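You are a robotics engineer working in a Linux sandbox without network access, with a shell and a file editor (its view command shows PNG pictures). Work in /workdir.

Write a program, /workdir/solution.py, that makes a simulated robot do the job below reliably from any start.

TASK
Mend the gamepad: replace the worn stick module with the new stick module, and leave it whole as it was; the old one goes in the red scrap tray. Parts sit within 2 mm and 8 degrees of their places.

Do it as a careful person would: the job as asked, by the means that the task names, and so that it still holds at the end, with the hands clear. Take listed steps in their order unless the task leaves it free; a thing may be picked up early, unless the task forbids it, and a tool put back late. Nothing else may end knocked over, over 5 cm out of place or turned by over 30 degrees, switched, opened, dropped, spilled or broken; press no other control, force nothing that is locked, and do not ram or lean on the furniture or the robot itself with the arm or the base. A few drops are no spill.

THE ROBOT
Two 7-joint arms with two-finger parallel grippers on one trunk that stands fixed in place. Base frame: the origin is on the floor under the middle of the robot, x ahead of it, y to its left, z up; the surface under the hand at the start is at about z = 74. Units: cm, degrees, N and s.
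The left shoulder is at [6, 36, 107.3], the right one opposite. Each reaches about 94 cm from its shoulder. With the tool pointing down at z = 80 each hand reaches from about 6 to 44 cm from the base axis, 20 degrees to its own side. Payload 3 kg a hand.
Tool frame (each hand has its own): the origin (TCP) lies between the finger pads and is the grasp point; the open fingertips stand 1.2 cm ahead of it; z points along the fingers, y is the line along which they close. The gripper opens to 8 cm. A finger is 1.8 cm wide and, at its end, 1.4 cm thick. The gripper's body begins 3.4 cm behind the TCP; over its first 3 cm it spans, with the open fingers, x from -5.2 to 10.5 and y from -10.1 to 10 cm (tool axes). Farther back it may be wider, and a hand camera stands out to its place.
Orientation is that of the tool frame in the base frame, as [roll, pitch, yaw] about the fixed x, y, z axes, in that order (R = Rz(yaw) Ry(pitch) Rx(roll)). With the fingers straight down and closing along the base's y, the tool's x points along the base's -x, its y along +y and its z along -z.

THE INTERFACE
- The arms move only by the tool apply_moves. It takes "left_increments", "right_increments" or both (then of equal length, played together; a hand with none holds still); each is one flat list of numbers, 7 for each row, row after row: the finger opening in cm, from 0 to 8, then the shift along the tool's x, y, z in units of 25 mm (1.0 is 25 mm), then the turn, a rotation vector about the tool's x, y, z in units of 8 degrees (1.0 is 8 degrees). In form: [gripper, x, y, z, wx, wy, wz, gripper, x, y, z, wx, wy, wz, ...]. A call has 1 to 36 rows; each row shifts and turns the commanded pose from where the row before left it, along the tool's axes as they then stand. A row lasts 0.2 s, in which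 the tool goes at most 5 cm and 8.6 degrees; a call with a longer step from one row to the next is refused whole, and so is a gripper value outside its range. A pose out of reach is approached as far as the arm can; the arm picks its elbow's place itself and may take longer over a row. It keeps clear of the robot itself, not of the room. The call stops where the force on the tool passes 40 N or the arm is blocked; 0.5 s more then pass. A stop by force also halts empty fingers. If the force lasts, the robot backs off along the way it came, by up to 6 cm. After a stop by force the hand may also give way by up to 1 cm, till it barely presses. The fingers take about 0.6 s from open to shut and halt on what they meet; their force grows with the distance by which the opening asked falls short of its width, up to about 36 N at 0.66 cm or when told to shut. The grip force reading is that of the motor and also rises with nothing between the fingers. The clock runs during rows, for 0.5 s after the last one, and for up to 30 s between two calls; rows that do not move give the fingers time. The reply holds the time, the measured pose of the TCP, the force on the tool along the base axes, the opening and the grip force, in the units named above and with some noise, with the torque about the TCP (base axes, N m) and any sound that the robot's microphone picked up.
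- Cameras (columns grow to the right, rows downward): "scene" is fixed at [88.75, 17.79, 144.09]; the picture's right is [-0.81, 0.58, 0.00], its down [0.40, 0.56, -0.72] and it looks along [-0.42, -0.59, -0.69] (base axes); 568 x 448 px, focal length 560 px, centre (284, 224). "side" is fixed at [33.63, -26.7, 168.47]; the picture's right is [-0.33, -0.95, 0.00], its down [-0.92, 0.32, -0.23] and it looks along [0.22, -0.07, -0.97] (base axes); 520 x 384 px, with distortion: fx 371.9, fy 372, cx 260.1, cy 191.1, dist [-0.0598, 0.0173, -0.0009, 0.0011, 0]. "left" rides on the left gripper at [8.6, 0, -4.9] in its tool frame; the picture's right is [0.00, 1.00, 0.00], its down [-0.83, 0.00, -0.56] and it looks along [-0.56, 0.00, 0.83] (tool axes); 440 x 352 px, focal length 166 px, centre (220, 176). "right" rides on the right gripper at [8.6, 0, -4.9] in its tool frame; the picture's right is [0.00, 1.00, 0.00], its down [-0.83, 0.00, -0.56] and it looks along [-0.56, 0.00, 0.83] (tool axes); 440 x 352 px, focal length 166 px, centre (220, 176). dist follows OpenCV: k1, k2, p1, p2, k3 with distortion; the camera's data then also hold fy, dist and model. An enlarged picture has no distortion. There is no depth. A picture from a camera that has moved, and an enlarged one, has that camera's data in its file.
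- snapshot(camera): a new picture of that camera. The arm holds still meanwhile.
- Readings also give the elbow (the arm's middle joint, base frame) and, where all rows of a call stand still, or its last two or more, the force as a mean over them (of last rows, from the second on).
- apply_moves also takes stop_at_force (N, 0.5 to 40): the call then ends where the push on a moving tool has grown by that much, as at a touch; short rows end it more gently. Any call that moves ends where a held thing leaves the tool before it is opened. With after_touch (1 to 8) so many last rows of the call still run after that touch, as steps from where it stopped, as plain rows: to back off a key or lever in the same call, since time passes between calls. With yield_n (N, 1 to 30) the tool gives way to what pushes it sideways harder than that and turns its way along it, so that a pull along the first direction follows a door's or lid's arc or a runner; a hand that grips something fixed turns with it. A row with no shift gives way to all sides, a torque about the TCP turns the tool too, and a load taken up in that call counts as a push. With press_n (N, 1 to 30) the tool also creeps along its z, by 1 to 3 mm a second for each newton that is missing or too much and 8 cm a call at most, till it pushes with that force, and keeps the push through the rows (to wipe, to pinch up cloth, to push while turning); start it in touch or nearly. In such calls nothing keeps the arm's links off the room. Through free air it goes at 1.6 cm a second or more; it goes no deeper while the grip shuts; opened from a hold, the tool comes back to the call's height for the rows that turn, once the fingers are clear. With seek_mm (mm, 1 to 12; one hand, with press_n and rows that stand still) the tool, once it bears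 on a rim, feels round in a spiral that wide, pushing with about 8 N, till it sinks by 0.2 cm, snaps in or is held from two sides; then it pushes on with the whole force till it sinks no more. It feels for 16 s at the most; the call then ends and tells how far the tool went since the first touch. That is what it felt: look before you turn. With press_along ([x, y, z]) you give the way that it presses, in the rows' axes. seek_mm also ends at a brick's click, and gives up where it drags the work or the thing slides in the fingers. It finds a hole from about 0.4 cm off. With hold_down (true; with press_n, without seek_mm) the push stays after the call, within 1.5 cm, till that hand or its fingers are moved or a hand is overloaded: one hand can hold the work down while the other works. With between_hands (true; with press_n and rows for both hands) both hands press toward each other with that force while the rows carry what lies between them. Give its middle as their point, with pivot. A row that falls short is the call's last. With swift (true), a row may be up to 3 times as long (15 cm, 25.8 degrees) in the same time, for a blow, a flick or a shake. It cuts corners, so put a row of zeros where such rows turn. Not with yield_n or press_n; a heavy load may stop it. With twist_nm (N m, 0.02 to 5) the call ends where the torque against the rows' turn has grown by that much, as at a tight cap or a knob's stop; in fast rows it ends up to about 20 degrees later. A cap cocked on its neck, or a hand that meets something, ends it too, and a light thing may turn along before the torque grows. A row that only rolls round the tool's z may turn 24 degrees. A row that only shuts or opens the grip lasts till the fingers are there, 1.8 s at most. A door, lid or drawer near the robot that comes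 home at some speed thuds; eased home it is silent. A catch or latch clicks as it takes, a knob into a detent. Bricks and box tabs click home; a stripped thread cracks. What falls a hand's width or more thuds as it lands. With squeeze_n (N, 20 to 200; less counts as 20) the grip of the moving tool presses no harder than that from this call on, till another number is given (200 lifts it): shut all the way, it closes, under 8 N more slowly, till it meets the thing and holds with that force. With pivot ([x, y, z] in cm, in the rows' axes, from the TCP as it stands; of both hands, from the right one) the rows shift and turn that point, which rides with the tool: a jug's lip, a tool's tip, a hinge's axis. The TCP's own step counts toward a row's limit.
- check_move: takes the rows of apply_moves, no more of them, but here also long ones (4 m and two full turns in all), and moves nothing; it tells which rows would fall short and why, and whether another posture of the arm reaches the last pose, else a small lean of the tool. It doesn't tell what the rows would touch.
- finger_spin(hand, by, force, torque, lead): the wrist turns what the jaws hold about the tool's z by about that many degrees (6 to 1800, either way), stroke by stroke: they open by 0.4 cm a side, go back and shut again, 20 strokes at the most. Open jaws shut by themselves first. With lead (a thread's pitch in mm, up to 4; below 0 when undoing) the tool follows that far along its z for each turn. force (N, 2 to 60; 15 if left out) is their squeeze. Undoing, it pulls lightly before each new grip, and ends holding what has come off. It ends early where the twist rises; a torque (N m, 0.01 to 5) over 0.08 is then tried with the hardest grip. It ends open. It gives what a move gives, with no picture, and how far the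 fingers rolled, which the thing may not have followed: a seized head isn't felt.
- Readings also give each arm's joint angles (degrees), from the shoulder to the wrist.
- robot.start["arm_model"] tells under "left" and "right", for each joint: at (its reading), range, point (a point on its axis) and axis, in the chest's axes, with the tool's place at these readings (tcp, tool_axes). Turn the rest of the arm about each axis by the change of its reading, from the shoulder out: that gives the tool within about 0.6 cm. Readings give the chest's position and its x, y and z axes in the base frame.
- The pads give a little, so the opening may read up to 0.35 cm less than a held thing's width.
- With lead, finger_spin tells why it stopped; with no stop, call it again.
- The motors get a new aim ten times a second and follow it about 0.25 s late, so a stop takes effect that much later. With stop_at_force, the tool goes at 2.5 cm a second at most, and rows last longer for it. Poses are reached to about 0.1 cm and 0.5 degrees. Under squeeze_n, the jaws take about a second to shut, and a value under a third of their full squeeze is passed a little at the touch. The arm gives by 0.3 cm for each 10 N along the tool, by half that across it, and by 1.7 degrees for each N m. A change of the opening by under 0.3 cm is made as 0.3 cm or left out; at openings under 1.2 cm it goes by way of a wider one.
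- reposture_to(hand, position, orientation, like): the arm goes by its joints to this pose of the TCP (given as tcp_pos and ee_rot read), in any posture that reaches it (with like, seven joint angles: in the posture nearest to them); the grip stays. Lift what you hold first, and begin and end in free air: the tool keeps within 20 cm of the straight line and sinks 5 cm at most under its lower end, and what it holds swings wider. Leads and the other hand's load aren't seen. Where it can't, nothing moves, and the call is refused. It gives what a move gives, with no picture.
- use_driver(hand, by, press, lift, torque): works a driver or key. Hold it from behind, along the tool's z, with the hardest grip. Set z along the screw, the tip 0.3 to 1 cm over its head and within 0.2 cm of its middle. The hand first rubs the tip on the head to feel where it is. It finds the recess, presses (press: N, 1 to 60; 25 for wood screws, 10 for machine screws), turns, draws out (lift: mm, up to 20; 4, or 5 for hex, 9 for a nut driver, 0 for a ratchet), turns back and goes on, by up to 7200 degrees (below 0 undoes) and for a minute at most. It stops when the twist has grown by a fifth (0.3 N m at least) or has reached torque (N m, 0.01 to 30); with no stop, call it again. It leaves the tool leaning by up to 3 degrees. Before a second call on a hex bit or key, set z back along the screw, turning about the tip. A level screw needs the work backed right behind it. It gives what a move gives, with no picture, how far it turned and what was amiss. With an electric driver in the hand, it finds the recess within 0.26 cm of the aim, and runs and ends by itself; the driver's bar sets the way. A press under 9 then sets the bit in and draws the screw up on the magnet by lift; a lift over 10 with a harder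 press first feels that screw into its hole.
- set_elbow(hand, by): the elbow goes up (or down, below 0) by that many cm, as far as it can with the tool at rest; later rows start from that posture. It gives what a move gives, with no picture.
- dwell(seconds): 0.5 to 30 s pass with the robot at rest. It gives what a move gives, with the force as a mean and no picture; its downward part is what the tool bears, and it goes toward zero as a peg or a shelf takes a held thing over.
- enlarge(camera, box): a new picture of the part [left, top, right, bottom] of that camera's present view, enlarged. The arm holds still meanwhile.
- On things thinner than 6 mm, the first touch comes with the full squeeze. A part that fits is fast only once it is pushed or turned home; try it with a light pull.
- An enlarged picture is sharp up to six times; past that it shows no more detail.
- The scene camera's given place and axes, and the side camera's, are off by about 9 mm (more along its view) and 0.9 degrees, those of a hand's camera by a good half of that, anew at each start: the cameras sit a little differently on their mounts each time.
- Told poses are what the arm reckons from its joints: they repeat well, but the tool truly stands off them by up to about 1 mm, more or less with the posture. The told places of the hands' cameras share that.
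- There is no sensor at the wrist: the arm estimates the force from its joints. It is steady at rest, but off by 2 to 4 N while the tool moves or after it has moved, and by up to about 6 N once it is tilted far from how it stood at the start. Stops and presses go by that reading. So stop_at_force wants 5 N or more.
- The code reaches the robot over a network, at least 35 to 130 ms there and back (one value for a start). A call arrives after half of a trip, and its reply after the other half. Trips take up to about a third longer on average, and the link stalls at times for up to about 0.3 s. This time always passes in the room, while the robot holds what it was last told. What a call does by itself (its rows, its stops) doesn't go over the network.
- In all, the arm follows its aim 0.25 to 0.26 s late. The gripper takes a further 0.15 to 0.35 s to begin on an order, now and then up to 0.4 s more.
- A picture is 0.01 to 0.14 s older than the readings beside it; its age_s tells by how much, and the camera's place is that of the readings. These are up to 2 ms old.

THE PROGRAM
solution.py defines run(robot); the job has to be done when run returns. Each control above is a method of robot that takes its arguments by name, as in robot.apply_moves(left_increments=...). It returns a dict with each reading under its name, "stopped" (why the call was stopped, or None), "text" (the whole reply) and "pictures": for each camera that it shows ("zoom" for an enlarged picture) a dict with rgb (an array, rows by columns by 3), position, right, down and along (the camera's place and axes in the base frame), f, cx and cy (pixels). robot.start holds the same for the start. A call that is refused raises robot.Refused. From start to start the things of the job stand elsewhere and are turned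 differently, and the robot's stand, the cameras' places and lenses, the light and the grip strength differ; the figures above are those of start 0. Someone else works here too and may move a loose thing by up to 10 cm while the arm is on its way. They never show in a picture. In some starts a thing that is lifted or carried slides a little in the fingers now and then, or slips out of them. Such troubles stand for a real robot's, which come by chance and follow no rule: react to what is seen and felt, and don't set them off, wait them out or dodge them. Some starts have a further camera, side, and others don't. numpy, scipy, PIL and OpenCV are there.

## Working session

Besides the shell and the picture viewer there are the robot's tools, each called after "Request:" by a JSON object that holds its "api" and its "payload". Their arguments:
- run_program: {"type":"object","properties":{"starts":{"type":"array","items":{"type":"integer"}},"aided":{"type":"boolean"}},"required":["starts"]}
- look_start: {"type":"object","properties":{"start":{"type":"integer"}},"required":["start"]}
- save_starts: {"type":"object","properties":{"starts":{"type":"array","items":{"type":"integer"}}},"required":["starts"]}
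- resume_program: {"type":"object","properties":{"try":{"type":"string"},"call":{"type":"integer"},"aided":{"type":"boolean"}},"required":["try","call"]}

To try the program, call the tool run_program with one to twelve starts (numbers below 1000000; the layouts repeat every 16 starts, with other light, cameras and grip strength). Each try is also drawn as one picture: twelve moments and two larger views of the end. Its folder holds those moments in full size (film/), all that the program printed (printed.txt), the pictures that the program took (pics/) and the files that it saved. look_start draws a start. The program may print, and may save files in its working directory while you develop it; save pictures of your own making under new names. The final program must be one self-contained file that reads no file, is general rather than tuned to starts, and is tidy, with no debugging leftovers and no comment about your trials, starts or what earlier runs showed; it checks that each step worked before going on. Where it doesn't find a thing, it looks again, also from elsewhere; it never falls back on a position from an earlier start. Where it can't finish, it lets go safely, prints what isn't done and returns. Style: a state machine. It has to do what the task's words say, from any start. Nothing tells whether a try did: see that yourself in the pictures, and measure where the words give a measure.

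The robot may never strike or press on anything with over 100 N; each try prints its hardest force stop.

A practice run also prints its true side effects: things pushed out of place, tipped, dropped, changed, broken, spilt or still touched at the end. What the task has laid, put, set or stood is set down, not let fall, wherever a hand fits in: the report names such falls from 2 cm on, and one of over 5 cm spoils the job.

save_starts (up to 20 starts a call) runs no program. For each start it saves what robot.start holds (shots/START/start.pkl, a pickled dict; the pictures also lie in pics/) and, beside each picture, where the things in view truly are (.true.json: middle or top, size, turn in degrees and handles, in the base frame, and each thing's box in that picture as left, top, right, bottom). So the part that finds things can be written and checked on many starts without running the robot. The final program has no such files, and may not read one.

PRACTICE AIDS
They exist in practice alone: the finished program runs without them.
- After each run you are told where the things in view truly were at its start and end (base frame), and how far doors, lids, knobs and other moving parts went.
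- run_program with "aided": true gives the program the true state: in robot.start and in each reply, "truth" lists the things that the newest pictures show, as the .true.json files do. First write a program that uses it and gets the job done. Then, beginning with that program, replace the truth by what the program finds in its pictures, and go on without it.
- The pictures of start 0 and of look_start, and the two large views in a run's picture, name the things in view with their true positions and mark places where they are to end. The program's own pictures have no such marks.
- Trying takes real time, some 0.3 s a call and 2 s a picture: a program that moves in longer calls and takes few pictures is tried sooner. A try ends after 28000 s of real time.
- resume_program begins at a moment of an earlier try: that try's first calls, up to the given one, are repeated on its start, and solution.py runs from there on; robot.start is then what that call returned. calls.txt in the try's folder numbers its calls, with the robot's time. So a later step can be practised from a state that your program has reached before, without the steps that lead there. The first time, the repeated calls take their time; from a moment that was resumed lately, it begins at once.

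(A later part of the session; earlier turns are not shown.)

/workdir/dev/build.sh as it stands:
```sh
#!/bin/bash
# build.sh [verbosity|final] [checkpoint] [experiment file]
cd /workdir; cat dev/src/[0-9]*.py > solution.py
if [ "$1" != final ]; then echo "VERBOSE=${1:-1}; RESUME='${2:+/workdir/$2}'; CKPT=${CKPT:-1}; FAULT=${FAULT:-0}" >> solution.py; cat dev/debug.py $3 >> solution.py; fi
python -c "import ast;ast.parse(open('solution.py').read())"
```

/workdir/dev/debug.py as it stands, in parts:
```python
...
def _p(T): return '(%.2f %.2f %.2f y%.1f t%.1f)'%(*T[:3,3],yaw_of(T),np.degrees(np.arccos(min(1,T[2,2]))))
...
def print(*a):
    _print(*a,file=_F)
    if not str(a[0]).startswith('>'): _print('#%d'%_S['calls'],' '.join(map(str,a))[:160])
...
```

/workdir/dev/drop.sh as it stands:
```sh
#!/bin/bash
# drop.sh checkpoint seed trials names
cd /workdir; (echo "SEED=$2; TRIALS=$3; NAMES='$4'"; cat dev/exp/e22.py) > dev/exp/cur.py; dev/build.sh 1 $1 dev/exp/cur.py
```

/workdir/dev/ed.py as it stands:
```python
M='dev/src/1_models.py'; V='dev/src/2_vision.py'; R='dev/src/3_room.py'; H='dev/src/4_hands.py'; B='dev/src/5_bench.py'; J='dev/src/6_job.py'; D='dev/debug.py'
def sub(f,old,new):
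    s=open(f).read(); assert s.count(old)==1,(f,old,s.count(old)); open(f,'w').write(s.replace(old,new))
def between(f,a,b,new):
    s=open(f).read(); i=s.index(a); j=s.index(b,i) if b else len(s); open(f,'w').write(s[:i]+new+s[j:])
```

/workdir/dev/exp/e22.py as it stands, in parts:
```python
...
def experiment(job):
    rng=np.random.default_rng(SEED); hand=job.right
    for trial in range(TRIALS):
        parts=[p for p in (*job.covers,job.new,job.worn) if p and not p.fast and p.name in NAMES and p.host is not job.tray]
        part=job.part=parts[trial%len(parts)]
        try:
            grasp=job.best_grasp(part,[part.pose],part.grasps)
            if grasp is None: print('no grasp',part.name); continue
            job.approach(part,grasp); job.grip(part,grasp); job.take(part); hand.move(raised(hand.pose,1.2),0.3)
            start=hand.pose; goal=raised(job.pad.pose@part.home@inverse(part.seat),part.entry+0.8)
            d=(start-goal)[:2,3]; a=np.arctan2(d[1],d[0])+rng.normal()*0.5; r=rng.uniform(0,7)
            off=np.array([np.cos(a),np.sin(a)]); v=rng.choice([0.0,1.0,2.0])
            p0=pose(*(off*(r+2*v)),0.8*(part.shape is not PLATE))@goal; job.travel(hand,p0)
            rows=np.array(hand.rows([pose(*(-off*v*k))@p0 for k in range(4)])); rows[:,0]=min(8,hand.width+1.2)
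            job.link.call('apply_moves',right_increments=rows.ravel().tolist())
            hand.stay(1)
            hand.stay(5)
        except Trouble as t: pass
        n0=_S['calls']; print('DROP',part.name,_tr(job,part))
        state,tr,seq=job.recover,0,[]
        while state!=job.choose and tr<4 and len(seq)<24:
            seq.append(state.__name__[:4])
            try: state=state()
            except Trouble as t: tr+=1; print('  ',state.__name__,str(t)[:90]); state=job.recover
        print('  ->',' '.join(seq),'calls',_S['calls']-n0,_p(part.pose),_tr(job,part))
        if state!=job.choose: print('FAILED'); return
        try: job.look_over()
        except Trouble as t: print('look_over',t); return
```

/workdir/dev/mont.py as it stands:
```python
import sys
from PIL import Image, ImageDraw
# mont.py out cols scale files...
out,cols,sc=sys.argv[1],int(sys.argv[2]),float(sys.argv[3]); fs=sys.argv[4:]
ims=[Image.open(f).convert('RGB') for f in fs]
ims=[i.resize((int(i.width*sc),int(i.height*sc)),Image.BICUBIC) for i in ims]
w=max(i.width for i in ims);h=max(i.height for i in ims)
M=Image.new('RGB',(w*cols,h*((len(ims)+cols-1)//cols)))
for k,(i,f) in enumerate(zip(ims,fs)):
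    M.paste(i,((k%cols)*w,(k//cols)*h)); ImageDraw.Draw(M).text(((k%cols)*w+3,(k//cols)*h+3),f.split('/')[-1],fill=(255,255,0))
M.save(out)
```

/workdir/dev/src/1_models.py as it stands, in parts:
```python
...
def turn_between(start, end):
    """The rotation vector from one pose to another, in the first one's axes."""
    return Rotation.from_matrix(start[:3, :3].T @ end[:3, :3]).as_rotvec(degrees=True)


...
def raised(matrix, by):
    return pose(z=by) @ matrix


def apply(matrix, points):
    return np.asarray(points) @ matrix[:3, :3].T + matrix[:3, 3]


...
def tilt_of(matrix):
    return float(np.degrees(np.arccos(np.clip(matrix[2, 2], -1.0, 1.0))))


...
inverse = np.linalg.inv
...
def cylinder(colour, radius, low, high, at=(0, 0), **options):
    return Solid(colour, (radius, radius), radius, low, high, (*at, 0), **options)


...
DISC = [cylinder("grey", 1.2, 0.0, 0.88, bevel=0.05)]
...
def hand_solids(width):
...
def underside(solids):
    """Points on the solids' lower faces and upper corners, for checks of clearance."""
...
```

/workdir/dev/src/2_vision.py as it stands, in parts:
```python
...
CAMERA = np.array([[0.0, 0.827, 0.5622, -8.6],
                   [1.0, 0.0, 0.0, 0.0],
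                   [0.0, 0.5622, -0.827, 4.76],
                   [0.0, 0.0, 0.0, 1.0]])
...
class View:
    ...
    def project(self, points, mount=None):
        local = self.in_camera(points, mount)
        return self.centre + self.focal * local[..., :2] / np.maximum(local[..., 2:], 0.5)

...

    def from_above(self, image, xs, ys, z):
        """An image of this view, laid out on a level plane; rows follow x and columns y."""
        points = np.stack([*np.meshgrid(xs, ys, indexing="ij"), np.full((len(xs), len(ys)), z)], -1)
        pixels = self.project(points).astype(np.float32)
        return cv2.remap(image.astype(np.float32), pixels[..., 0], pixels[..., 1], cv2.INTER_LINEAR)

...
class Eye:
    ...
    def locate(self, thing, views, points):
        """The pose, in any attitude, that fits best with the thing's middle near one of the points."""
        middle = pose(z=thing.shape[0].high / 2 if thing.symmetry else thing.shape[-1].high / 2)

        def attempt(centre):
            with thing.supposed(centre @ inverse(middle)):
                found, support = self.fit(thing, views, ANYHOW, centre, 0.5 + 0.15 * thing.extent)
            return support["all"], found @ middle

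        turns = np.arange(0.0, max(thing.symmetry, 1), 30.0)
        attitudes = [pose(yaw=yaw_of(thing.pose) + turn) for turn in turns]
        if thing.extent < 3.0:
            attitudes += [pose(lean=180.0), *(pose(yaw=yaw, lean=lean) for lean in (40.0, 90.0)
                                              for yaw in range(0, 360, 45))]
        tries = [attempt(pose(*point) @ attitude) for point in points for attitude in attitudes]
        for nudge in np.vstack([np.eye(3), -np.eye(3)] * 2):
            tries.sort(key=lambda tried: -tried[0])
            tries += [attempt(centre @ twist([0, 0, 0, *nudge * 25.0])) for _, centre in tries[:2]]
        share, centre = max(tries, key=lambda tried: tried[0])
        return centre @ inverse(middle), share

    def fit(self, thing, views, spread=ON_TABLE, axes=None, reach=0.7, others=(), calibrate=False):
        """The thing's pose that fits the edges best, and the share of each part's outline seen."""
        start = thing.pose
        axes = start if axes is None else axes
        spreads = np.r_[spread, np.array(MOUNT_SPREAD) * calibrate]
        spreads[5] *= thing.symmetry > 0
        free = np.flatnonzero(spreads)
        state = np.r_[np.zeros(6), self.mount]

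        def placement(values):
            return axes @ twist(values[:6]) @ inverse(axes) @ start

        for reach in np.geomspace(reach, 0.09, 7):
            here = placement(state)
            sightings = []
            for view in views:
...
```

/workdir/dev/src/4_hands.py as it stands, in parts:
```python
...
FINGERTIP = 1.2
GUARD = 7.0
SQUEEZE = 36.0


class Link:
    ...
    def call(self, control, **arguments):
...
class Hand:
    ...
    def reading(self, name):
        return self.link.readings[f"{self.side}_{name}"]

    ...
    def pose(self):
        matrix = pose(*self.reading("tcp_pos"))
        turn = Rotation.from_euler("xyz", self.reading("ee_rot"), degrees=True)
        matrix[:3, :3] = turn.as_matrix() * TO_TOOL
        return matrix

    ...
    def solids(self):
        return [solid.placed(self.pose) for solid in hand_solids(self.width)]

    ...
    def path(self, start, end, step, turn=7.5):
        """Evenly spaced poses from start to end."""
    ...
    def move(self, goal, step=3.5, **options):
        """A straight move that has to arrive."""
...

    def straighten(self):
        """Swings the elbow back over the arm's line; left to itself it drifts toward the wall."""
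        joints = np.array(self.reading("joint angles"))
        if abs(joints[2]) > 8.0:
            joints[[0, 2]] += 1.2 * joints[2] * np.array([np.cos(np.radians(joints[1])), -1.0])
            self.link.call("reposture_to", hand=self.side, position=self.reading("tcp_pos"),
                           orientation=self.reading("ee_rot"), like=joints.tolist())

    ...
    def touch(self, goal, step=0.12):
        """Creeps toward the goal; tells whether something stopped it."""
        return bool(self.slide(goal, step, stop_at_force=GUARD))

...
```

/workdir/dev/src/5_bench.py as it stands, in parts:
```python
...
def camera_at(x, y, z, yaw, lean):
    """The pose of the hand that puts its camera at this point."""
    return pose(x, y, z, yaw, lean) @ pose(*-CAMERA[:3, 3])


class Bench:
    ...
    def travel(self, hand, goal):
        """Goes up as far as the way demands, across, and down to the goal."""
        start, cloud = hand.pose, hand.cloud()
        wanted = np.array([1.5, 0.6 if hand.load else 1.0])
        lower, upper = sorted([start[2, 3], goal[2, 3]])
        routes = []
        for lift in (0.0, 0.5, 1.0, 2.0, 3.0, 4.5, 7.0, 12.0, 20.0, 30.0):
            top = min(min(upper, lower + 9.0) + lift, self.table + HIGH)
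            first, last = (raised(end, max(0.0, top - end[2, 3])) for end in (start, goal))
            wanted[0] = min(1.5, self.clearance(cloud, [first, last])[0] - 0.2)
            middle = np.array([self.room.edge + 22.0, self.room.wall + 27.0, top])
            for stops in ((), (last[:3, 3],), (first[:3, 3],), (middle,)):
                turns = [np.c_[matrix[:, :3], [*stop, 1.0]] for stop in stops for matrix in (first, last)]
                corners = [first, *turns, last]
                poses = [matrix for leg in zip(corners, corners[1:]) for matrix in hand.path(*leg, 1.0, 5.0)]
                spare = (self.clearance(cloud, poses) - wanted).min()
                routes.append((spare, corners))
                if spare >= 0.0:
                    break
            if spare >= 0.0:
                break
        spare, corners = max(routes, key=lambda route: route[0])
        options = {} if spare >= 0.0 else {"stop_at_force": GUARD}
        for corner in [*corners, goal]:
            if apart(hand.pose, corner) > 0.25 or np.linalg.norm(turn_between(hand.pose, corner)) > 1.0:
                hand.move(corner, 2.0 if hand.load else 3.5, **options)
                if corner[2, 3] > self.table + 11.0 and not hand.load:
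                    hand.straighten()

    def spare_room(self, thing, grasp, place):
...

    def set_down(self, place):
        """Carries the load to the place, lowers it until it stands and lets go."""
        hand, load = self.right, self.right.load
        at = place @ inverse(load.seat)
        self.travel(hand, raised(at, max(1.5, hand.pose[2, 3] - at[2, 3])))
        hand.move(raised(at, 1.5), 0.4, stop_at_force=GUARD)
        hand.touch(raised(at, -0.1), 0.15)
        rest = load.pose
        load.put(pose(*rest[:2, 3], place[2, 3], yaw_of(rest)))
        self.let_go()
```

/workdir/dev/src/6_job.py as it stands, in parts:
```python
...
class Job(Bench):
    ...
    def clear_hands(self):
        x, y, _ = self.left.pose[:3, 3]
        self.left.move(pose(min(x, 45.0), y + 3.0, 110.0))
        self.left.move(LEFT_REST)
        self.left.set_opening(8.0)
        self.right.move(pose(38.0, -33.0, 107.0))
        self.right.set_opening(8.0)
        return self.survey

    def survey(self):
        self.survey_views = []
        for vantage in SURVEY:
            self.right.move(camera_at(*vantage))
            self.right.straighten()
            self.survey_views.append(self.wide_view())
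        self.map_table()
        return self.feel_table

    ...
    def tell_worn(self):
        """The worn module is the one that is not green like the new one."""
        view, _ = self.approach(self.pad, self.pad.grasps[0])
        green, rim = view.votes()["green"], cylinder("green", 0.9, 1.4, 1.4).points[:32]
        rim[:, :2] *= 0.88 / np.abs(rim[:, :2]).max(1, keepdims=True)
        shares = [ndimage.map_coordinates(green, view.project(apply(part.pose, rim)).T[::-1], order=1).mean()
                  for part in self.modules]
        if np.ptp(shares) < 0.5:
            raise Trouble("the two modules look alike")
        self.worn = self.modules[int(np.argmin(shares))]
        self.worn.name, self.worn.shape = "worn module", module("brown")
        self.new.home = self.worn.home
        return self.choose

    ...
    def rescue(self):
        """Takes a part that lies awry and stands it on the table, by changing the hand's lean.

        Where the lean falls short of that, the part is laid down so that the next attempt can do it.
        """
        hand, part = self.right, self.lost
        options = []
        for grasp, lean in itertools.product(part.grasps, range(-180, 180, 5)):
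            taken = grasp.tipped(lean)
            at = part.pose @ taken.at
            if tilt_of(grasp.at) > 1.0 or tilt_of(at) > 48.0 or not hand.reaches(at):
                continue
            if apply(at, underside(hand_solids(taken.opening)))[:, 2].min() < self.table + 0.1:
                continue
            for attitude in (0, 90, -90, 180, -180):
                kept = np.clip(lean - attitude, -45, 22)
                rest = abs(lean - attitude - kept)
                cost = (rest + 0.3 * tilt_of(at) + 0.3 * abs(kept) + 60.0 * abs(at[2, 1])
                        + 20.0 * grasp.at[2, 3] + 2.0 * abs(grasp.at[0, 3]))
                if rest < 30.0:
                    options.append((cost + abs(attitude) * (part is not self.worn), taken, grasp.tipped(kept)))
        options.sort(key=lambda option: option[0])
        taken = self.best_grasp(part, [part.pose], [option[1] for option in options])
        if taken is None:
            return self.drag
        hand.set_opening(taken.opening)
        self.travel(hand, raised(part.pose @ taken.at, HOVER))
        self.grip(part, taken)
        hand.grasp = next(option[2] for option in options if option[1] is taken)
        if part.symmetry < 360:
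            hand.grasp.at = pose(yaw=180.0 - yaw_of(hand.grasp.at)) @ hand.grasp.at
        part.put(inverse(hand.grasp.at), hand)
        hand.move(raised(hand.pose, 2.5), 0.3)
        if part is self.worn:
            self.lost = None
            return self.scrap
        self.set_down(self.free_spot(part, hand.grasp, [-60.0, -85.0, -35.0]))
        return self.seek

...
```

```bash
cd /workdir && python - <<'EOF'
import numpy as np
from scipy.optimize import least_squares
from scipy.spatial.transform import Rotation as R
def fk(q):
    a=[0,0,0,8.25,-8.25,0,8.8];d=[33.3,0,31.6,0,38.4,0,0];al=[0,-90,90,90,-90,90,90];T=np.eye(4)
    q=np.radians([q[0],q[1],q[2],-q[3],q[4],q[5]+90,q[6]])
    for i in range(7):
        A=np.radians(al[i]);c,s=np.cos(q[i]),np.sin(q[i])
        T=T@np.array([[c,-s,0,a[i]],[s*np.cos(A),c*np.cos(A),-np.sin(A),-d[i]*np.sin(A)],[s*np.sin(A),c*np.sin(A),np.cos(A),d[i]*np.cos(A)],[0,0,0,1]])
    T[:3,3]+=T[:3,2]*20.7; return T
for q0 in ([-16,28,25,110,-16,46,-132],[-8,26,16,110,-10,45,-86],[-8,45,14,80,-10,35,-86],[17,-5,-16,155,-1,31,-138],[-8,20,18,130,-10,60,-86]):
    q0=np.array(q0,float);T0=fk(q0)
    like=q0.copy(); like[[0,2]]+=1.2*q0[2]*np.array([np.cos(np.radians(q0[1])),-1])
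    f=lambda q:np.r_[100*(fk(q)-T0)[:3,3],3000*R.from_matrix(fk(q)[:3,:3].T@T0[:3,:3]).as_rotvec(),0.1*(q-like)]
    q1=least_squares(f,q0).x; m=fk((q0+q1)/2)
    print(T0[:3,3].round(1),T0[2,2].round(2),q1.round(),(m-T0)[:3,3].round(2))
EOF
```

```text
[62.5  8.2 15.9] -1.0 [   5.   26.    3.  110.   -1.   47. -142.] [-0.2   0.03 -0.53]
[62.2  7.6 16.3] -1.0 [  6.  25.   1. 110.  -1.  46. -92.] [-0.08  0.   -0.21]
[73.5  3.6 15. ] -1.0 [ -0.  44.   4.  80.  -1.  35. -91.] [-0.06  0.02 -0.16]
[29.4  0.8 13.9] -0.87 [  -2.   -5.    3.  155.    1.   31. -140.] [ 0.02 -0.    0.04]
[53.1 10.3 11.3] -1.0 [  8.  19.   2. 130.   0.  60. -93.] [-0.08 -0.01 -0.18]
```

```bash
cd /workdir && python - <<'EOF'
exec(open('dev/ed.py').read())
sub(B,'''                hand.move(corner, 2.0 if hand.load else 3.5, **options)
                if corner[2, 3] > self.table + 11.0 and not hand.load:
                    hand.straighten()
''','''                for stop in hand.path(hand.pose, corner, np.inf, 65.0)[1:]:
                    hand.move(stop, 2.0 if hand.load else 3.5, **options)
                    hand.straighten()
''')
EOF
dev/drop.sh runs/046_start49/ck_482.pkl 1 9 "right cap, left cap, direction disc"
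```

```text
(no output)
```

Request:
{"api": "resume_program", "payload": {"try": "046_start49", "call": 482, "aided": true}}

```text
start 49: the program ran to its end; ended at 1741 s after 650 calls; force stops 0; side effects: none; picture: runs/050_start49/film.png
truly, at the start (base frame, cm): gamepad shell middle [57.9, -29.5, 75.9], turned -93.0 degrees; stick module middle [74.2, -14.3, 76.0], turned -85.0 degrees; faceplate middle [59.9, -29.6, 76.8], turned -93.0 degrees; thumb cap middle [59.1, -27.7, 78.1], turned -93.0 degrees; thumb cap middle [58.9, -31.5, 78.1], turned -93.0 degrees; direction disc middle [60.8, -24.9, 77.7], turned -93.0 degrees; red scrap tray top [55.0, -9.5, 74.4], turned 90.0 degrees; blue plug middle [57.4, 2.6, 74.6], turned -90.0 degrees; red scrap tray middle [55.0, -9.5, 75.0], turned -90.0 degrees; blue plug middle [57.4, 7.4, 74.6], turned -90.0 degrees; pink parts holder middle [74.2, -14.3, 74.5], turned -85.0 degrees; orange plug middle [57.4, 13.6, 74.5], turned -90.0 degrees; blue lead middle [46.2, 5.0, 74.3]; orange plug middle [57.4, 18.4, 74.5], turned -90.0 degrees; wiring chart middle [89.4, 21.5, 92.8], turned -90.0 degrees; orange lead middle [46.2, 16.0, 74.3]
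truly, at the end (base frame, cm): 
#499 DROP right cap [([67.4, -35.9, 74.9], 180)]
#499 LOST right cap (63.67 -35.20 79.93 y-93.6 t0.2) pad (59.62 -29.01 74.05 y-93.8 t0.0)
solution.py:1640: RuntimeWarning: invalid value encountered in arccos
  def _p(T): return '(%.2f %.2f %.2f y%.1f t%.1f)'%(*T[:3,3],yaw_of(T),np.degrees(np.arccos(min(1,T[2,2]))))
#1009    rescue the fingers did not close on the right cap
#1132   -> reco seek resc seek resc seek resc seek resc seek resc seek resc seek resc seek resc seek resc reco seek resc seek resc calls 633 (70.55 -29.78 74.05 y-84.
#1132 FAILED
```

```bash
cd /workdir && cut -c1-200 runs/050_start49/log.txt | grep -E "LOCATE|GRIP|#[0-9]+ r|elb" | grep -v "^> rescue" | head -40
```

```text
> recover right cap #499 t798 elb 17
> seek right cap #502 t804 elb 17
   f73 LOCATE right cap [[ 67.45 -35.89  75.24]] (67.46 -35.87 75.75 y-0.0 t179.5) 1.00 T[-0.1 -0.  -0. ] y-101.0 t180 cpu 2
   GRIP right cap hand (67.46 -35.88 75.55 y90.0 t0.5) rel (-0.00 -0.00 0.20 y-90.0 t180.0) w 1.78 spare 0.11
> seek right cap #553 t879 elb 14
   f84 LOCATE right cap [[ 67.55 -37.43  75.26]] (67.55 -37.42 75.77 y-0.0 t179.7) 1.00 T[-0.   0.   0.1] y-97.0 t179 cpu 2
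   GRIP right cap hand (67.55 -37.42 75.57 y-60.0 t0.3) rel (0.00 0.00 0.20 y60.0 t180.0) w 1.78 spare 2.29
> seek right cap #616 t973 elb 12
   f95 LOCATE right cap [[ 67.66 -37.56  75.24]] (67.67 -37.56 75.75 y-25.0 t179.5) 1.00 T[ 0. -0. -0.] y60.0 t180 cpu 2
   GRIP right cap hand (67.67 -37.56 75.55 y155.0 t0.5) rel (-0.00 0.00 0.20 y180.0 t180.0) w 1.78 spare 2.24
> seek right cap #670 t1050 elb 12
   f106 LOCATE right cap [[ 67.75 -37.44  75.25]] (67.75 -37.44 75.74 y-0.0 t179.5) 1.00 T[-0.2 -0.1  0.2] y50.0 t178 cpu 2
   GRIP right cap hand (67.75 -37.44 75.54 y-60.0 t0.5) rel (0.00 0.00 0.20 y60.0 t180.0) w 1.78 spare 2.30
> seek right cap #733 t1146 elb 12
   f117 LOCATE right cap [[ 67.75 -37.44  75.24]] (67.75 -37.44 75.75 y-0.0 t179.2) 1.00 T[-0.  0.  0.] y-155.0 t180 cpu 2
   GRIP right cap hand (67.75 -37.44 75.55 y150.0 t0.8) rel (-0.00 -0.00 0.20 y-150.0 tnan) w 1.78 spare 2.29
> seek right cap #785 t1220 elb 12
   f128 LOCATE right cap [[ 67.85 -37.48  75.24]] (67.84 -37.48 75.74 y-0.0 t179.6) 1.00 T[-0. -0.  0.] y-160.0 t180 cpu 2
   GRIP right cap hand (67.84 -37.48 75.54 y-60.0 t0.4) rel (0.00 0.00 0.20 y60.0 t180.0) w 1.78 spare 2.31
> seek right cap #844 t1313 elb 11
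   f139 LOCATE right cap [[ 68.01 -37.37  75.23]] (68.02 -37.37 75.74 y25.0 t179.9) 1.00 T[-0. -0.  0.] y45.0 t180 cpu 2
   GRIP right cap hand (68.02 -37.37 75.54 y55.0 t0.1) rel (0.00 -0.00 0.20 y-30.0 t180.0) w 1.78 spare 0.73
> seek right cap #899 t1395 elb 11
   f150 LOCATE right cap [[ 67.87 -37.39  75.25]] (67.87 -37.39 75.76 y-0.0 t179.6) 1.00 T[ 0.1 -0.   0.1] y84.0 t180 cpu 2
   GRIP right cap hand (67.87 -37.39 75.56 y-60.0 t0.4) rel (0.00 0.00 0.20 y60.0 t180.0) w 1.78 spare 2.32
> seek right cap #962 t1490 elb 11
   f161 LOCATE right cap [[ 67.95 -37.39  75.24]] (67.94 -37.38 75.74 y0.0 t179.8) 1.00 T[-0.  -0.   0.2] y-70.0 t180 cpu 2
   GRIP right cap hand (67.94 -37.38 75.54 y150.0 t0.2) rel (-0.00 -0.00 0.20 y-150.0 tnan) w 1.78 spare 2.25
> recover right cap #1009 t1557 elb 11
> seek right cap #1012 t1563 elb 11
   f172 LOCATE right cap [[ 70.61 -29.87  75.24]] (70.61 -29.85 75.76 y0.0 t179.9) 1.00 T[-0. -0. -0.] y-70.0 t180 cpu 2
   GRIP right cap hand (70.61 -29.85 75.56 y30.0 t0.1) rel (0.00 -0.00 0.20 y-30.0 t180.0) w 1.78 spare 1.72
> seek right cap #1069 t1648 elb 11
   f183 LOCATE right cap [[ 70.51 -29.9   75.24]] (70.52 -29.90 75.76 y-0.0 t179.7) 1.00 T[-0.   0.1  0.1] y-17.0 t180 cpu 2
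   GRIP right cap hand (70.52 -29.90 75.56 y-60.0 t0.3) rel (0.00 0.00 0.20 y60.0 t180.0) w 1.78 spare 1.12
```

```bash
cd /workdir && python - <<'EOF'
exec(open('dev/ed.py').read())
between(H,'''    def straighten(self):''','''            self.link.call("reposture_to"''','''    def straighten(self):
        """Swings the elbow back to its place; as the hand turns, it drifts toward the wall."""
        joints = np.array(self.reading("joint angles"))
        drift = joints[2] - SWIVEL[self.side]
        if abs(drift) > 7.0:
            joints[[0, 2]] += drift * np.array([np.cos(np.radians(joints[1])), -1.0])
''')
sub(H,'''SQUEEZE = 36.0
''','''SQUEEZE = 36.0
SWIVEL = {"left": 0.0, "right": -8.0}
''')
sub(J,'''            if apply(at, underside(hand_solids(taken.opening)))[:, 2].min() < self.table + 0.1:
                continue
''','''            rise = max(0.0, self.table + 0.15 - apply(at, underside(hand_solids(taken.opening)))[:, 2].min())
            taken.at = inverse(part.pose) @ raised(at, rise)
''')
sub(J,'''                cost = (rest + 0.3 * tilt_of(at) + 0.3 * abs(kept) + 60.0 * abs(at[2, 1])
''','''                cost = (rest + 0.3 * tilt_of(at) + 0.3 * abs(kept) + 60.0 * abs(at[2, 1]) + 20.0 * rise
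''')
sub(J,'''                if rest < 30.0:''','''                if rest < 30.0 and rise < 0.45:''')
sub(J,'''[-60.0, -85.0, -35.0]))''','''[-60.0, -85.0, -35.0]), 0.6)''')
sub(B,'''    def set_down(self, place):''','''    def set_down(self, place, depth=0.1):''')
sub(B,'''hand.touch(raised(at, -0.1), 0.15)''','''hand.touch(raised(at, -depth), 0.15)''')
sub(D,'np.arccos(min(1,T[2,2]))','np.arccos(np.clip(T[2,2],-1,1))')
sub('dev/exp/e22.py','len(seq)<24','len(seq)<12')
EOF
dev/drop.sh runs/046_start49/ck_482.pkl 1 9 "right cap, left cap, direction disc"
```

```text
(no output)
```

Request:
{"api": "resume_program", "payload": {"try": "046_start49", "call": 482, "aided": true}}

```text
start 49: the program ran to its end; ended at 2525 s after 1224 calls; force stops 0; side effects: none; picture: runs/051_start49/film.png
truly, at the start (base frame, cm): gamepad shell middle [57.9, -29.5, 75.9], turned -93.0 degrees; stick module middle [74.2, -14.3, 76.0], turned -85.0 degrees; faceplate middle [59.9, -29.6, 76.8], turned -93.0 degrees; thumb cap middle [59.1, -27.7, 78.1], turned -93.0 degrees; thumb cap middle [58.9, -31.5, 78.1], turned -93.0 degrees; direction disc middle [60.8, -24.9, 77.7], turned -93.0 degrees; red scrap tray top [55.0, -9.5, 74.4], turned 90.0 degrees; blue plug middle [57.4, 2.6, 74.6], turned -90.0 degrees; red scrap tray middle [55.0, -9.5, 75.0], turned -90.0 degrees; blue plug middle [57.4, 7.4, 74.6], turned -90.0 degrees; pink parts holder middle [74.2, -14.3, 74.5], turned -85.0 degrees; orange plug middle [57.4, 13.6, 74.5], turned -90.0 degrees; blue lead middle [46.2, 5.0, 74.3]; orange plug middle [57.4, 18.4, 74.5], turned -90.0 degrees; wiring chart middle [89.4, 21.5, 92.8], turned -90.0 degrees; orange lead middle [46.2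, 16.0, 74.3]
truly, at the end (base frame, cm): gamepad shell middle [57.6, -28.9, 75.9], turned -94.0 degrees; stick module middle [58.8, -27.1, 76.8], turned -94.0 degrees; stick module middle [58.6, -30.9, 76.8], turned -94.0 degrees; faceplate middle [59.6, -29.0, 76.8], turned -94.0 degrees; thumb cap middle [46.6, -27.2, 74.9], turned 64.0 degrees; thumb cap middle [68.4, -31.6, 74.9], turned -3.0 degrees; direction disc middle [65.5, -10.4, 74.4], turned 155.0 degrees; worn stick module middle [55.0, -9.4, 75.8], turned -124.0 degrees; red scrap tray top [55.0, -9.5, 74.4], turned 90.0 degrees; red scrap tray middle [55.0, -9.5, 75.0], turned -90.0 degrees; pink parts holder middle [74.2, -14.2, 74.5], turned -86.0 degrees; blue plug middle [57.4, 2.6, 74.6], turned -90.0 degrees; green lead middle [46.2, 27.0, 74.3]; lens brush middle [47.0, 49.0, 78.4], turned -90.0 degrees; blue plug middle [57.4, 7.4, 74.6], turned -90.0 degrees; orange lead middle [46.2, 16.0, 74.3]
#499 DROP right cap []
#499 LOST right cap (63.56 -35.21 79.85 y-93.6 t0.2) pad (59.62 -29.01 74.05 y-93.8 t0.0)
#538   -> reco seek calls 39 (78.11 -34.51 74.05 y-93.6 t0.0) [([78.1, -34.5, 74.9], 0)]
#560 DROP left cap [([52.6, -25.8, 74.9], 180)]
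#560 LOST left cap (56.77 -26.07 79.86 y-93.5 t0.3) pad (59.56 -28.98 74.05 y-93.8 t0.0)
#711   -> reco seek resc seek resc seek calls 151 (45.71 -23.54 74.05 y-85.0 t0.0) [([45.7, -23.5, 74.9], 0)]
#737 DROP direction disc [([60.9, -18.5, 74.4], 0)]
#737 LOST direction disc (60.76 -18.48 79.37 y-93.9 t0.1) pad (59.59 -29.02 74.05 y-93.7 t0.0)
#774   -> reco seek calls 37 (60.85 -18.49 74.05 y135.1 t0.0) [([60.9, -18.5, 74.4], 0)]
#803 DROP right cap []
#803 LOST right cap (57.35 -30.74 79.83 y-93.0 t0.3) pad (59.07 -28.95 74.05 y-93.1 t0.0)
#972   -> reco seek resc seek resc seek calls 169 (69.77 -37.96 74.05 y-59.7 t0.0) [([69.7, -38.0, 74.9], 0)]
#997 DROP left cap [([52.0, -25.2, 74.9], 0)]
#997 LOST left cap (57.18 -26.52 79.91 y-93.3 t0.2) pad (59.60 -28.96 74.05 y-93.4 t0.0)
#1034   -> reco seek calls 37 (52.04 -25.21 74.05 y-0.1 t0.0) [([52.0, -25.2, 74.9], 0)]
#1065 DROP direction disc [([62.0, -18.6, 74.4], 180)]
#1065 LOST direction disc (60.92 -22.12 79.42 y-94.3 t0.1) pad (59.56 -29.01 74.05 y-93.8 t0.0)
#1157   -> reco seek resc seek calls 92 (61.81 -16.92 74.05 y0.1 t0.0) [([61.8, -16.9, 74.4], 180)]
#1180 DROP right cap [([52.0, -25.2, 74.9], 0), ([60.8, -31.4, 78.0], 0)]
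#1180 LOST right cap (58.54 -30.78 79.89 y-93.6 t0.1) pad (59.58 -28.94 74.05 y-93.5 t0.0)
#1272   -> reco seek resc seek calls 92 (68.40 -31.63 74.05 y-85.4 t0.0) [([68.4, -31.6, 74.9], 0)]
#1300 DROP left cap []
#1300 LOST left cap (58.14 -26.51 79.77 y-93.4 t0.2) pad (59.60 -28.96 74.05 y-93.6 t0.0)
#1410 HARD hardest press of base, trunk or arm so far: 52 N
#1410    rescue the right hand was stopped in row 9 (right hand): the arm was blocked (forearm on somethin
#1423   -> reco seek resc seek resc reco park calls 123 (46.62 -27.18 74.05 y-94.2 t0.0) [([46.6, -27.2, 74.9], 0)]
#1448 DROP direction disc [([61.3, -16.3, 74.4], 0)]
#1448 LOST direction disc (60.72 -23.27 79.49 y-93.8 t0.1) pad (59.62 -29.03 74.05 y-93.8 t0.0)
#1558    rescue the fingers did not close on the direction disc
#1701   -> reco seek resc seek resc reco seek resc seek resc seek calls 253 (65.52 -10.46 74.05 y-0.0 t0.0) [([65.5, -10.4, 74.4], 0)]
```

```bash
cd /workdir && cut -c1-230 runs/051_start49/log.txt | grep -E "LOCATE|GRIP|#[0-9]+ r|DROP" | awk '/DROP/{n++} n>=6' | head -40; python dev/mont.py dev/o.png 1 0.7 $(grep "LOCATE direction" runs/051_start49/log.txt | awk '{printf "runs/051_start49/f%03d_locate.jpg ", substr($1,2)}' | cut -d' ' -f1-6)
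```

```text
DROP direction disc [([62.0, -18.6, 74.4], 180)]
   f177 LOCATE direction disc [[ 61.86 -18.79  74.97]] (61.99 -18.58 74.91 y0.0 t179.2) 0.96 T[ 0.  -0.  -0.1] y-63.0 t180 cpu 1
   GRIP direction disc hand (61.99 -18.59 75.42 y60.0 t0.8) rel (-0.00 0.00 -0.51 y-60.0 t180.0) w 2.3 spare 1.06
   #1119 r [61.89, -16.94, 75.41] [-180.0, 0.0, -84.7] F [0.2, -0.1, -2.1] w 2.32 E [ 31 -27 127]  {} stopped in row 14 (right hand): TOUCH
   f188 LOCATE direction disc [[ 61.59 -17.22  74.97]] (61.81 -16.92 74.12 y0.1 t0.5) 0.98 T[-0.   0.  -0.2] y-28.0 t180 cpu 1
DROP right cap [([52.0, -25.2, 74.9], 0), ([60.8, -31.4, 78.0], 0)]
   f200 LOCATE right cap [[ 60.84 -31.43  77.86]] (60.83 -31.44 77.20 y25.1 t0.1) 0.99 T[-0.   0.  -0.1] y-72.0 t0 cpu 2
   GRIP right cap hand (60.96 -31.38 78.99 y25.1 t9.9) rel (0.14 0.00 1.79 y-0.0 t10.0) w 1.78 spare -0.01
   f211 LOCATE right cap [[ 68.39 -31.63  75.08]] (68.40 -31.63 74.02 y-85.4 t0.1) 1.00 T[-0.  0.  0.] y-3.0 t0 cpu 2
DROP left cap []
   f223 LOCATE left cap [[ 47.8  -26.6   75.09]] (47.03 -26.86 74.97 y-161.2 t90.0) 0.98 T[-0. -0.  0.] y-71.0 t90 cpu 2
   GRIP left cap hand (47.97 -26.54 75.77 y18.8 t0.0) rel (0.80 0.00 1.00 y180.0 t90.0) w 1.78 spare 2.47
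   #1355 r [48.0, -26.54, 75.63] [-179.9, 0.0, -84.7] F [1.3, -1.3, -1.9] w 1.86 E [ 26 -32 133]  {} stopped in row 14 (right hand): TOUCH
   f234 LOCATE left cap [[ 47.99 -26.77  75.07]] (48.08 -27.58 74.98 y-83.7 t88.6) 0.96 T[0. 0. 0.] y6.0 t90 cpu 2
   GRIP left cap hand (47.92 -26.09 75.73 y96.3 t38.6) rel (0.72 0.00 1.52 y180.0 t50.0) w 1.78 spare 0.15
   #1410 r [46.55, -26.93, 78.47] [-179.3, 17.6, -83.6] F [3.3, 0.0, -1.6] w 1.82 E [ 24 -42 134]  {} the right forearm leant on something, up to 92 N | stopped in row 9 (right hand): the arm was blocked (forearm on something outs
   #1418 r [46.66, -27.13, 76.15] [179.9, 21.3, -94.3] F [2.0, -0.5, 1.9] w 1.82 E [ 26 -35 133]  {} stopped in row 11 (right hand): TOUCH
   GRIP direction disc hand (61.80 -16.90 75.43 y120.1 t0.0) rel (0.00 0.00 1.38 y120.0 t0.0) w 2.3 spare 0.88
DROP direction disc [([61.3, -16.3, 74.4], 0)]
   f248 LOCATE direction disc [[ 61.35 -16.06  74.93]] (61.31 -16.28 74.88 y-0.0 t179.6) 0.99 T[-0. -0. -0.] y126.0 t0 cpu 1
   GRIP direction disc hand (61.31 -16.28 75.41 y150.0 t0.4) rel (0.00 0.00 -0.53 y-150.0 t180.0) w 2.3 spare 0.51
   #1503 r [62.88, -16.29, 75.38] [-180.0, -0.1, -35.0] F [1.2, -1.0, -1.0] w 2.3 E [ 30 -26 126]  {} stopped in row 14 (right hand): TOUCH
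   f259 LOCATE direction disc [[ 62.91 -16.09  74.91]] (62.89 -16.31 74.86 y-0.0 t179.2) 1.00 T[ 0.  0. -0.] y122.0 t0 cpu 1
   GRIP direction disc hand (62.89 -16.31 75.42 y-60.0 t0.8) rel (0.00 0.00 -0.56 y60.0 t180.0) w 2.3 spare 1.19
   f270 LOCATE direction disc [[65.39 -9.   74.97]] (65.56 -8.79 74.86 y-25.0 t179.6) 1.00 T[-0.1 -0.  -0. ] y120.0 t0 cpu 1
   GRIP direction disc hand (65.53 -8.85 75.49 y65.0 t5.4) rel (-0.00 -0.07 -0.63 y-90.0 t175.0) w 2.3 spare -0.27
   #1606 r [65.59, -10.48, 75.49] [-179.9, 5.1, -85.2] F [3.2, 0.0, -2.7] w 2.3 E [ 32 -25 124]  {} stopped in row 15 (right hand): TOUCH
   f281 LOCATE direction disc [[ 65.37 -10.15  74.89]] (65.49 -10.42 74.89 y-0.0 t179.9) 1.00 T[ 0.  0. -0.] y150.0 t0 cpu 1
   GRIP direction disc hand (65.49 -10.42 75.40 y90.0 t0.1) rel (-0.00 -0.00 -0.52 y-90.0 t180.0) w 2.3 spare 0.65
   #1662 r [65.48, -10.38, 75.35] [-179.7, 0.0, -85.0] F [1.4, 1.1, -0.1] w 2.3 E [ 32 -24 124]  {} stopped in row 15 (right hand): TOUCH
   f292 LOCATE direction disc [[ 65.4  -10.23  74.88]] (65.52 -10.46 74.06 y-0.0 t0.5) 0.99 T[-0.   0.1 -0.1] y155.0 t0 cpu 1
```

View /workdir/dev/o.png

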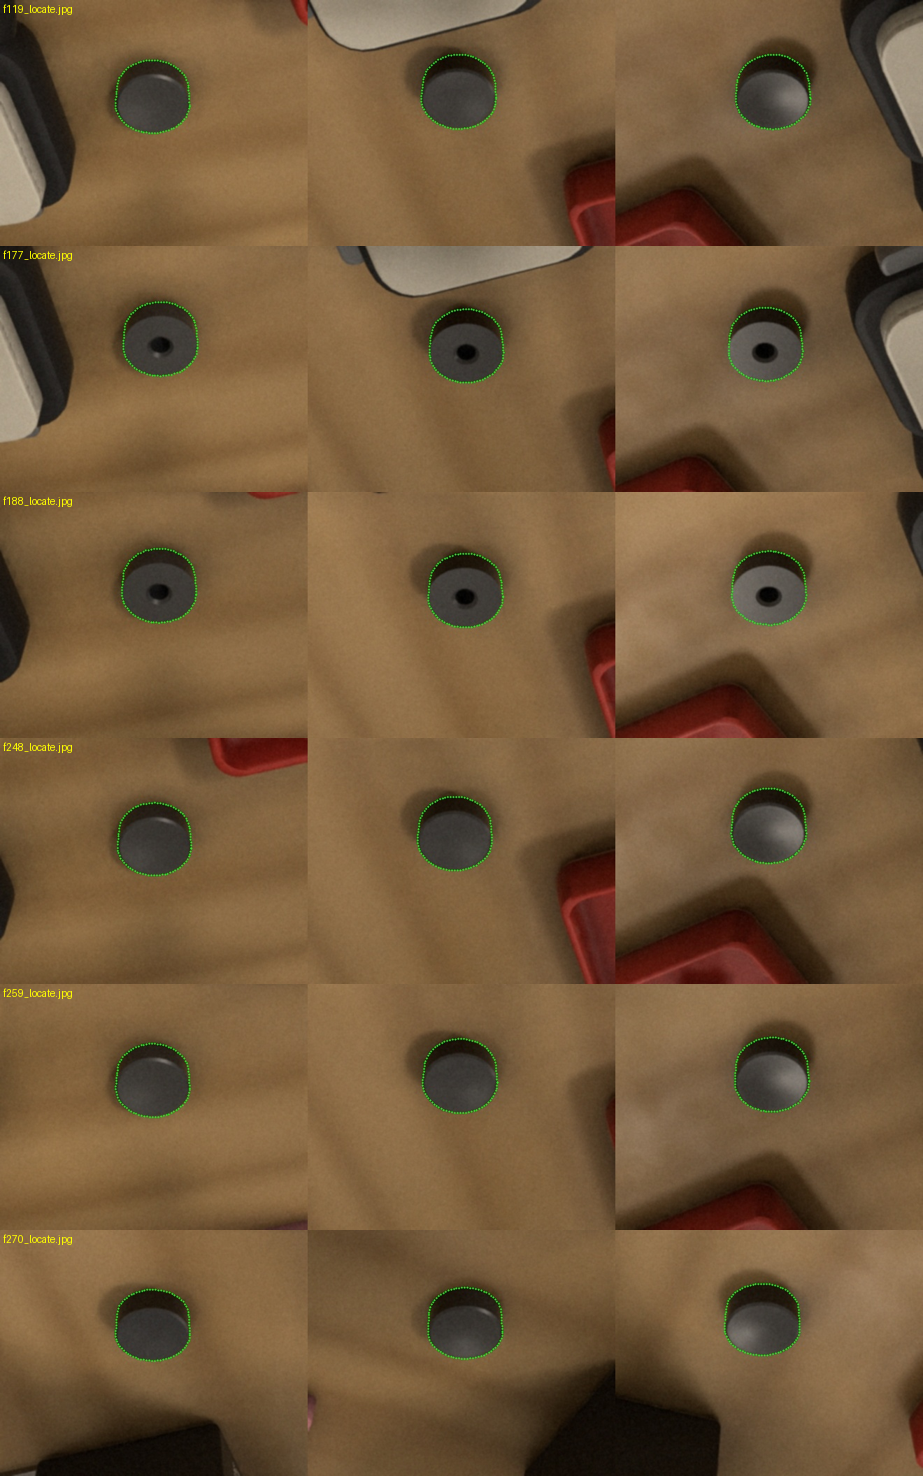

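```bash
cd /workdir && cat > dev/exp/e23.py <<'EOF'
def experiment(job):
    hand=job.right
    def st(tag): print(tag,_p(hand.pose),'E',np.round(hand.reading('elbow'),1),np.round(hand.reading('joint angles')).astype(int))
    for x,y in ((68,-22),(55,-22),(42,-22)):
        job.travel(hand,pose(x,y,82,90,-45)); st('a')
        for lean in (-30,-15,0,15):
            hand.move(pose(x,y,82,90,lean)); st('l'); hand.straighten(); st('  s')
        hand.move(pose(x,y-15,82,90,15)); st('y'); hand.straighten(); st('  s')
EOF
dev/build.sh 1 runs/046_start49/ck_482.pkl dev/exp/e23.py
```

```text
(no output)
```

Request:
{"api": "resume_program", "payload": {"try": "046_start49", "call": 482, "aided": true}}

```text
start 49: the program ran to its end; ended at 813 s after 28 calls; force stops 0; side effects: none; picture: runs/052_start49/film.png
truly, at the start (base frame, cm): gamepad shell middle [57.9, -29.5, 75.9], turned -93.0 degrees; stick module middle [74.2, -14.3, 76.0], turned -85.0 degrees; faceplate middle [59.9, -29.6, 76.8], turned -93.0 degrees; thumb cap middle [59.1, -27.7, 78.1], turned -93.0 degrees; thumb cap middle [58.9, -31.5, 78.1], turned -93.0 degrees; direction disc middle [60.8, -24.9, 77.7], turned -93.0 degrees; red scrap tray top [55.0, -9.5, 74.4], turned 90.0 degrees; blue plug middle [57.4, 2.6, 74.6], turned -90.0 degrees; red scrap tray middle [55.0, -9.5, 75.0], turned -90.0 degrees; blue plug middle [57.4, 7.4, 74.6], turned -90.0 degrees; pink parts holder middle [74.2, -14.3, 74.5], turned -85.0 degrees; orange plug middle [57.4, 13.6, 74.5], turned -90.0 degrees; blue lead middle [46.2, 5.0, 74.3]; orange plug middle [57.4, 18.4, 74.5], turned -90.0 degrees; wiring chart middle [89.4, 21.5, 92.8], turned -90.0 degrees; orange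 lead middle [46.2, 16.0, 74.3]
truly, at the end (base frame, cm): gamepad shell middle [57.6, -28.9, 75.9], turned -94.0 degrees; stick module middle [58.8, -27.1, 76.8], turned -94.0 degrees; stick module middle [58.6, -30.9, 76.8], turned -94.0 degrees; faceplate middle [59.6, -29.0, 76.8], turned -94.0 degrees; thumb cap middle [50.2, -29.1, 74.9], turned -93.0 degrees; thumb cap middle [66.5, -40.5, 74.9], turned -93.0 degrees; direction disc middle [62.4, -17.2, 74.4], turned -93.0 degrees; worn stick module middle [55.0, -9.4, 75.8], turned -124.0 degrees; red scrap tray top [55.0, -9.5, 74.4], turned 90.0 degrees; red scrap tray middle [55.0, -9.5, 75.0], turned -90.0 degrees; green lead middle [46.2, 27.0, 74.3]; lens brush middle [47.0, 49.0, 78.4], turned -90.0 degrees; orange lead middle [46.2, 16.0, 74.3]; pink parts holder middle [74.2, -14.2, 74.5], turned -86.0 degrees; small spray bottle middle [54.0, 49.5, 79.3], turned -90.0 degrees; blue lead middle [46.2, 5.0, 74.3]
 108   0  37 -78]
#490 l (68.04 -22.02 82.01 y90.2 t14.6) E [ 30.9 -34.3 128.3] [  0  36  11 109  14  34 -93]
#491   s (68.07 -22.06 82.02 y90.2 t14.7) E [ 30.6 -32.  128.4] [  8  35   2 109  23  36 -98]
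#492 y (67.97 -36.95 82.04 y90.2 t14.7) E [ 30.4 -37.7 128.9] [  -4   34    1  110   22   40 -112]
#493   s (67.96 -37.00 82.01 y90.2 t14.6) E [ 30.5 -36.8 128.9] [  -1   34   -2  110   25   40 -113]
#495 a (55.06 -22.01 82.06 y90.0 t44.7) E [ 24.6 -22.1 130.3] [ 42  31 -15 119 -36  60 -36]
#496 l (54.97 -22.02 82.04 y90.2 t29.9) E [ 24.  -25.4 132.4] [ 36  25 -13 126 -31  46 -42]
#496   s (54.97 -22.02 82.04 y90.2 t29.9) E [ 24.  -25.4 132.4] [ 36  25 -13 126 -31  46 -42]
#497 l (55.01 -21.95 82.01 y89.9 t15.2) E [ 23.8 -28.3 133.6] [ 27  22  -8 131 -20  34 -53]
#497   s (55.01 -21.95 82.01 y89.9 t15.2) E [ 23.8 -28.3 133.6] [ 27  22  -8 131 -20  34 -53]
#498 l (55.06 -22.05 82.00 y90.1 t0.2) E [ 24.  -31.3 134.1] [ 14  20   2 135  -2  25 -73]
#499   s (55.03 -22.02 81.99 y90.0 t0.1) E [ 23.8 -30.6 134.1] [ 17  20  -1 135   1  25 -75]
#500 l (55.02 -21.96 82.01 y90.3 t15.0) E [ 24.5 -33.7 134.1] [   1   20   14  136   27   22 -101]
#501   s (55.03 -21.96 82.01 y90.2 t15.0) E [ 24.  -31.3 134.1] [  14   20    1  135   36   24 -108]
#502 y (54.98 -37.00 82.06 y90.3 t15.0) E [ 23.9 -36.2 134.6] [   1   19   -3  136   34   30 -123]
#502   s (54.98 -37.00 82.06 y90.3 t15.0) E [ 23.9 -36.2 134.6] [   1   19   -3  136   34   30 -123]
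#504 a (42.11 -21.91 82.02 y89.7 t45.1) E [ 19.5 -24.4 134.7] [ 45  19 -10 139 -39  58 -24]
#505 l (42.01 -21.95 82.06 y90.0 t30.0) E [ 18.1 -27.8 136.5] [ 40  12 -11 147 -36  43 -29]
#505   s (42.01 -21.95 82.06 y90.0 t30.0) E [ 18.1 -27.8 136.5] [ 40  12 -11 147 -36  43 -29]
#506 l (42.08 -22.07 82.03 y89.7 t15.0) E [ 17.3 -30.2 137.4] [ 34   8 -10 153 -27  28 -42]
#506   s (42.08 -22.07 82.03 y89.7 t15.0) E [ 17.3 -30.2 137.4] [ 34   8 -10 153 -27  28 -42]
#507 l (41.85 -21.96 81.99 y90.1 t0.2) E [ 17.  -31.5 137.7] [ 24   7  -2 158   2  15 -70]
#507   s (41.85 -21.96 81.99 y90.1 t0.2) E [ 17.  -31.5 137.7] [ 24   7  -2 158   2  15 -70]
#508 l (42.04 -21.95 82.01 y89.9 t15.2) E [ 17.6 -32.2 137.6] [   7    8   16  157   51   15 -116]
#509   s (42.03 -21.94 82.00 y89.9 t15.0) E [ 17.1 -30.7 137.6] [  28    7   -4  156   55   17 -119]
#510 y (42.09 -37.09 82.00 y90.0 t15.3) E [ 17.  -35.5 138.1] [  14    5  -15  158   46   23 -135]
#510   s (42.09 -37.09 82.00 y90.0 t15.3) E [ 17.  -35.5 138.1] [  14    5  -15  158   46   23 -135]
```

```bash
cd /workdir && python - <<'EOF'
exec(open('dev/ed.py').read())
sub(H,'''    def straighten(self):''','''    def swing(self, goal, step=3.5, **options):
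        """A move that may turn far: it goes in stages, and the elbow is brought back after each."""
        poses = self.path(self.pose, goal, step, 4.0)
        turned = sum(np.abs(turn_between(*pair)) for pair in zip(poses, poses[1:]))
        for index in np.linspace(0, len(poses) - 1, int(turned @ [1 / 16, 1 / 16, 1 / 60]) + 2)[1:]:
            self.move(poses[round(index)], step, **options)
            self.straighten()

    def straighten(self):''')
sub(H,'joints[[0, 2]] += drift *','joints[[0, 2]] += 1.3 * drift *')
sub(B,'''                for stop in hand.path(hand.pose, corner, np.inf, 65.0)[1:]:
                    hand.move(stop, 2.0 if hand.load else 3.5, **options)
                    hand.straighten()
''','''                hand.swing(corner, 2.0 if hand.load else 3.5, **options)
''')
sub(J,'''            self.right.move(camera_at(*vantage))
            self.right.straighten()
''','''            self.right.swing(camera_at(*vantage))
''')
sub(J,'''        self.right.move(pose(38.0, -33.0, 107.0))''','''        self.right.swing(pose(38.0, -33.0, 107.0))''')
sub(J,'''np.clip(lean - attitude, -45, 22)''','''np.clip(lean - attitude, -52, 25)''')
sub(J,'''                if rest < 30.0 and rise < 0.45:''','''                if rest < 30.0 and raised(at, rise)[2, 3] < top + FINGERTIP - 0.35:''')
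sub(J,'''        options = []
        for grasp, lean in''','''        top, options = max(solid.points[:, 2].max() for solid in part.solids()), []
        for grasp, lean in''')
sub(V,'''        share, centre = max(tries, key=lambda tried: tried[0])
        return centre @ inverse(middle), share
''','''        share, centre = max(tries, key=lambda tried: tried[0])
        if thing.shape is DISC and self.is_reversed(centre, views):
            centre = centre @ pose(lean=180.0)
        return centre @ inverse(middle), share

    @staticmethod
    def is_reversed(centre, views):
        """The disc has the same outline either way up, but only its underside has a dark hole."""
        evidence = 0.0
        for view in views:
            sight = apply(inverse(centre) @ view.hand_pose @ CAMERA, np.zeros(3))
            facing = sight[2] / np.linalg.norm(sight)
            ring = cylinder("grey", 1.0, *[np.sign(facing) * DISC[0].high / 2] * 2).points[:32]
            hole, face = (np.median(view.sample(view.rgb[..., 1], apply(centre, ring * [radius, radius, 1.0])))
                          for radius in (0.12, 0.7))
            evidence += facing ** 3 * (1.0 if hole < 0.55 * face else -1.0)
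        return evidence > 0.0
''')
sub(V,'''    def from_above(self, image, xs, ys, z):''','''    def sample(self, image, points):
        return ndimage.map_coordinates(image, self.project(points).T[::-1], order=1)

    def from_above(self, image, xs, ys, z):''')
sub(J,'''        shares = [ndimage.map_coordinates(green, view.project(apply(part.pose, rim)).T[::-1], order=1).mean()
                  for part in self.modules]
''','''        shares = [view.sample(green, apply(part.pose, rim)).mean() for part in self.modules]
''')
EOF
dev/drop.sh runs/046_start49/ck_482.pkl 2 8 "direction disc"
```

```text
(no output)
```

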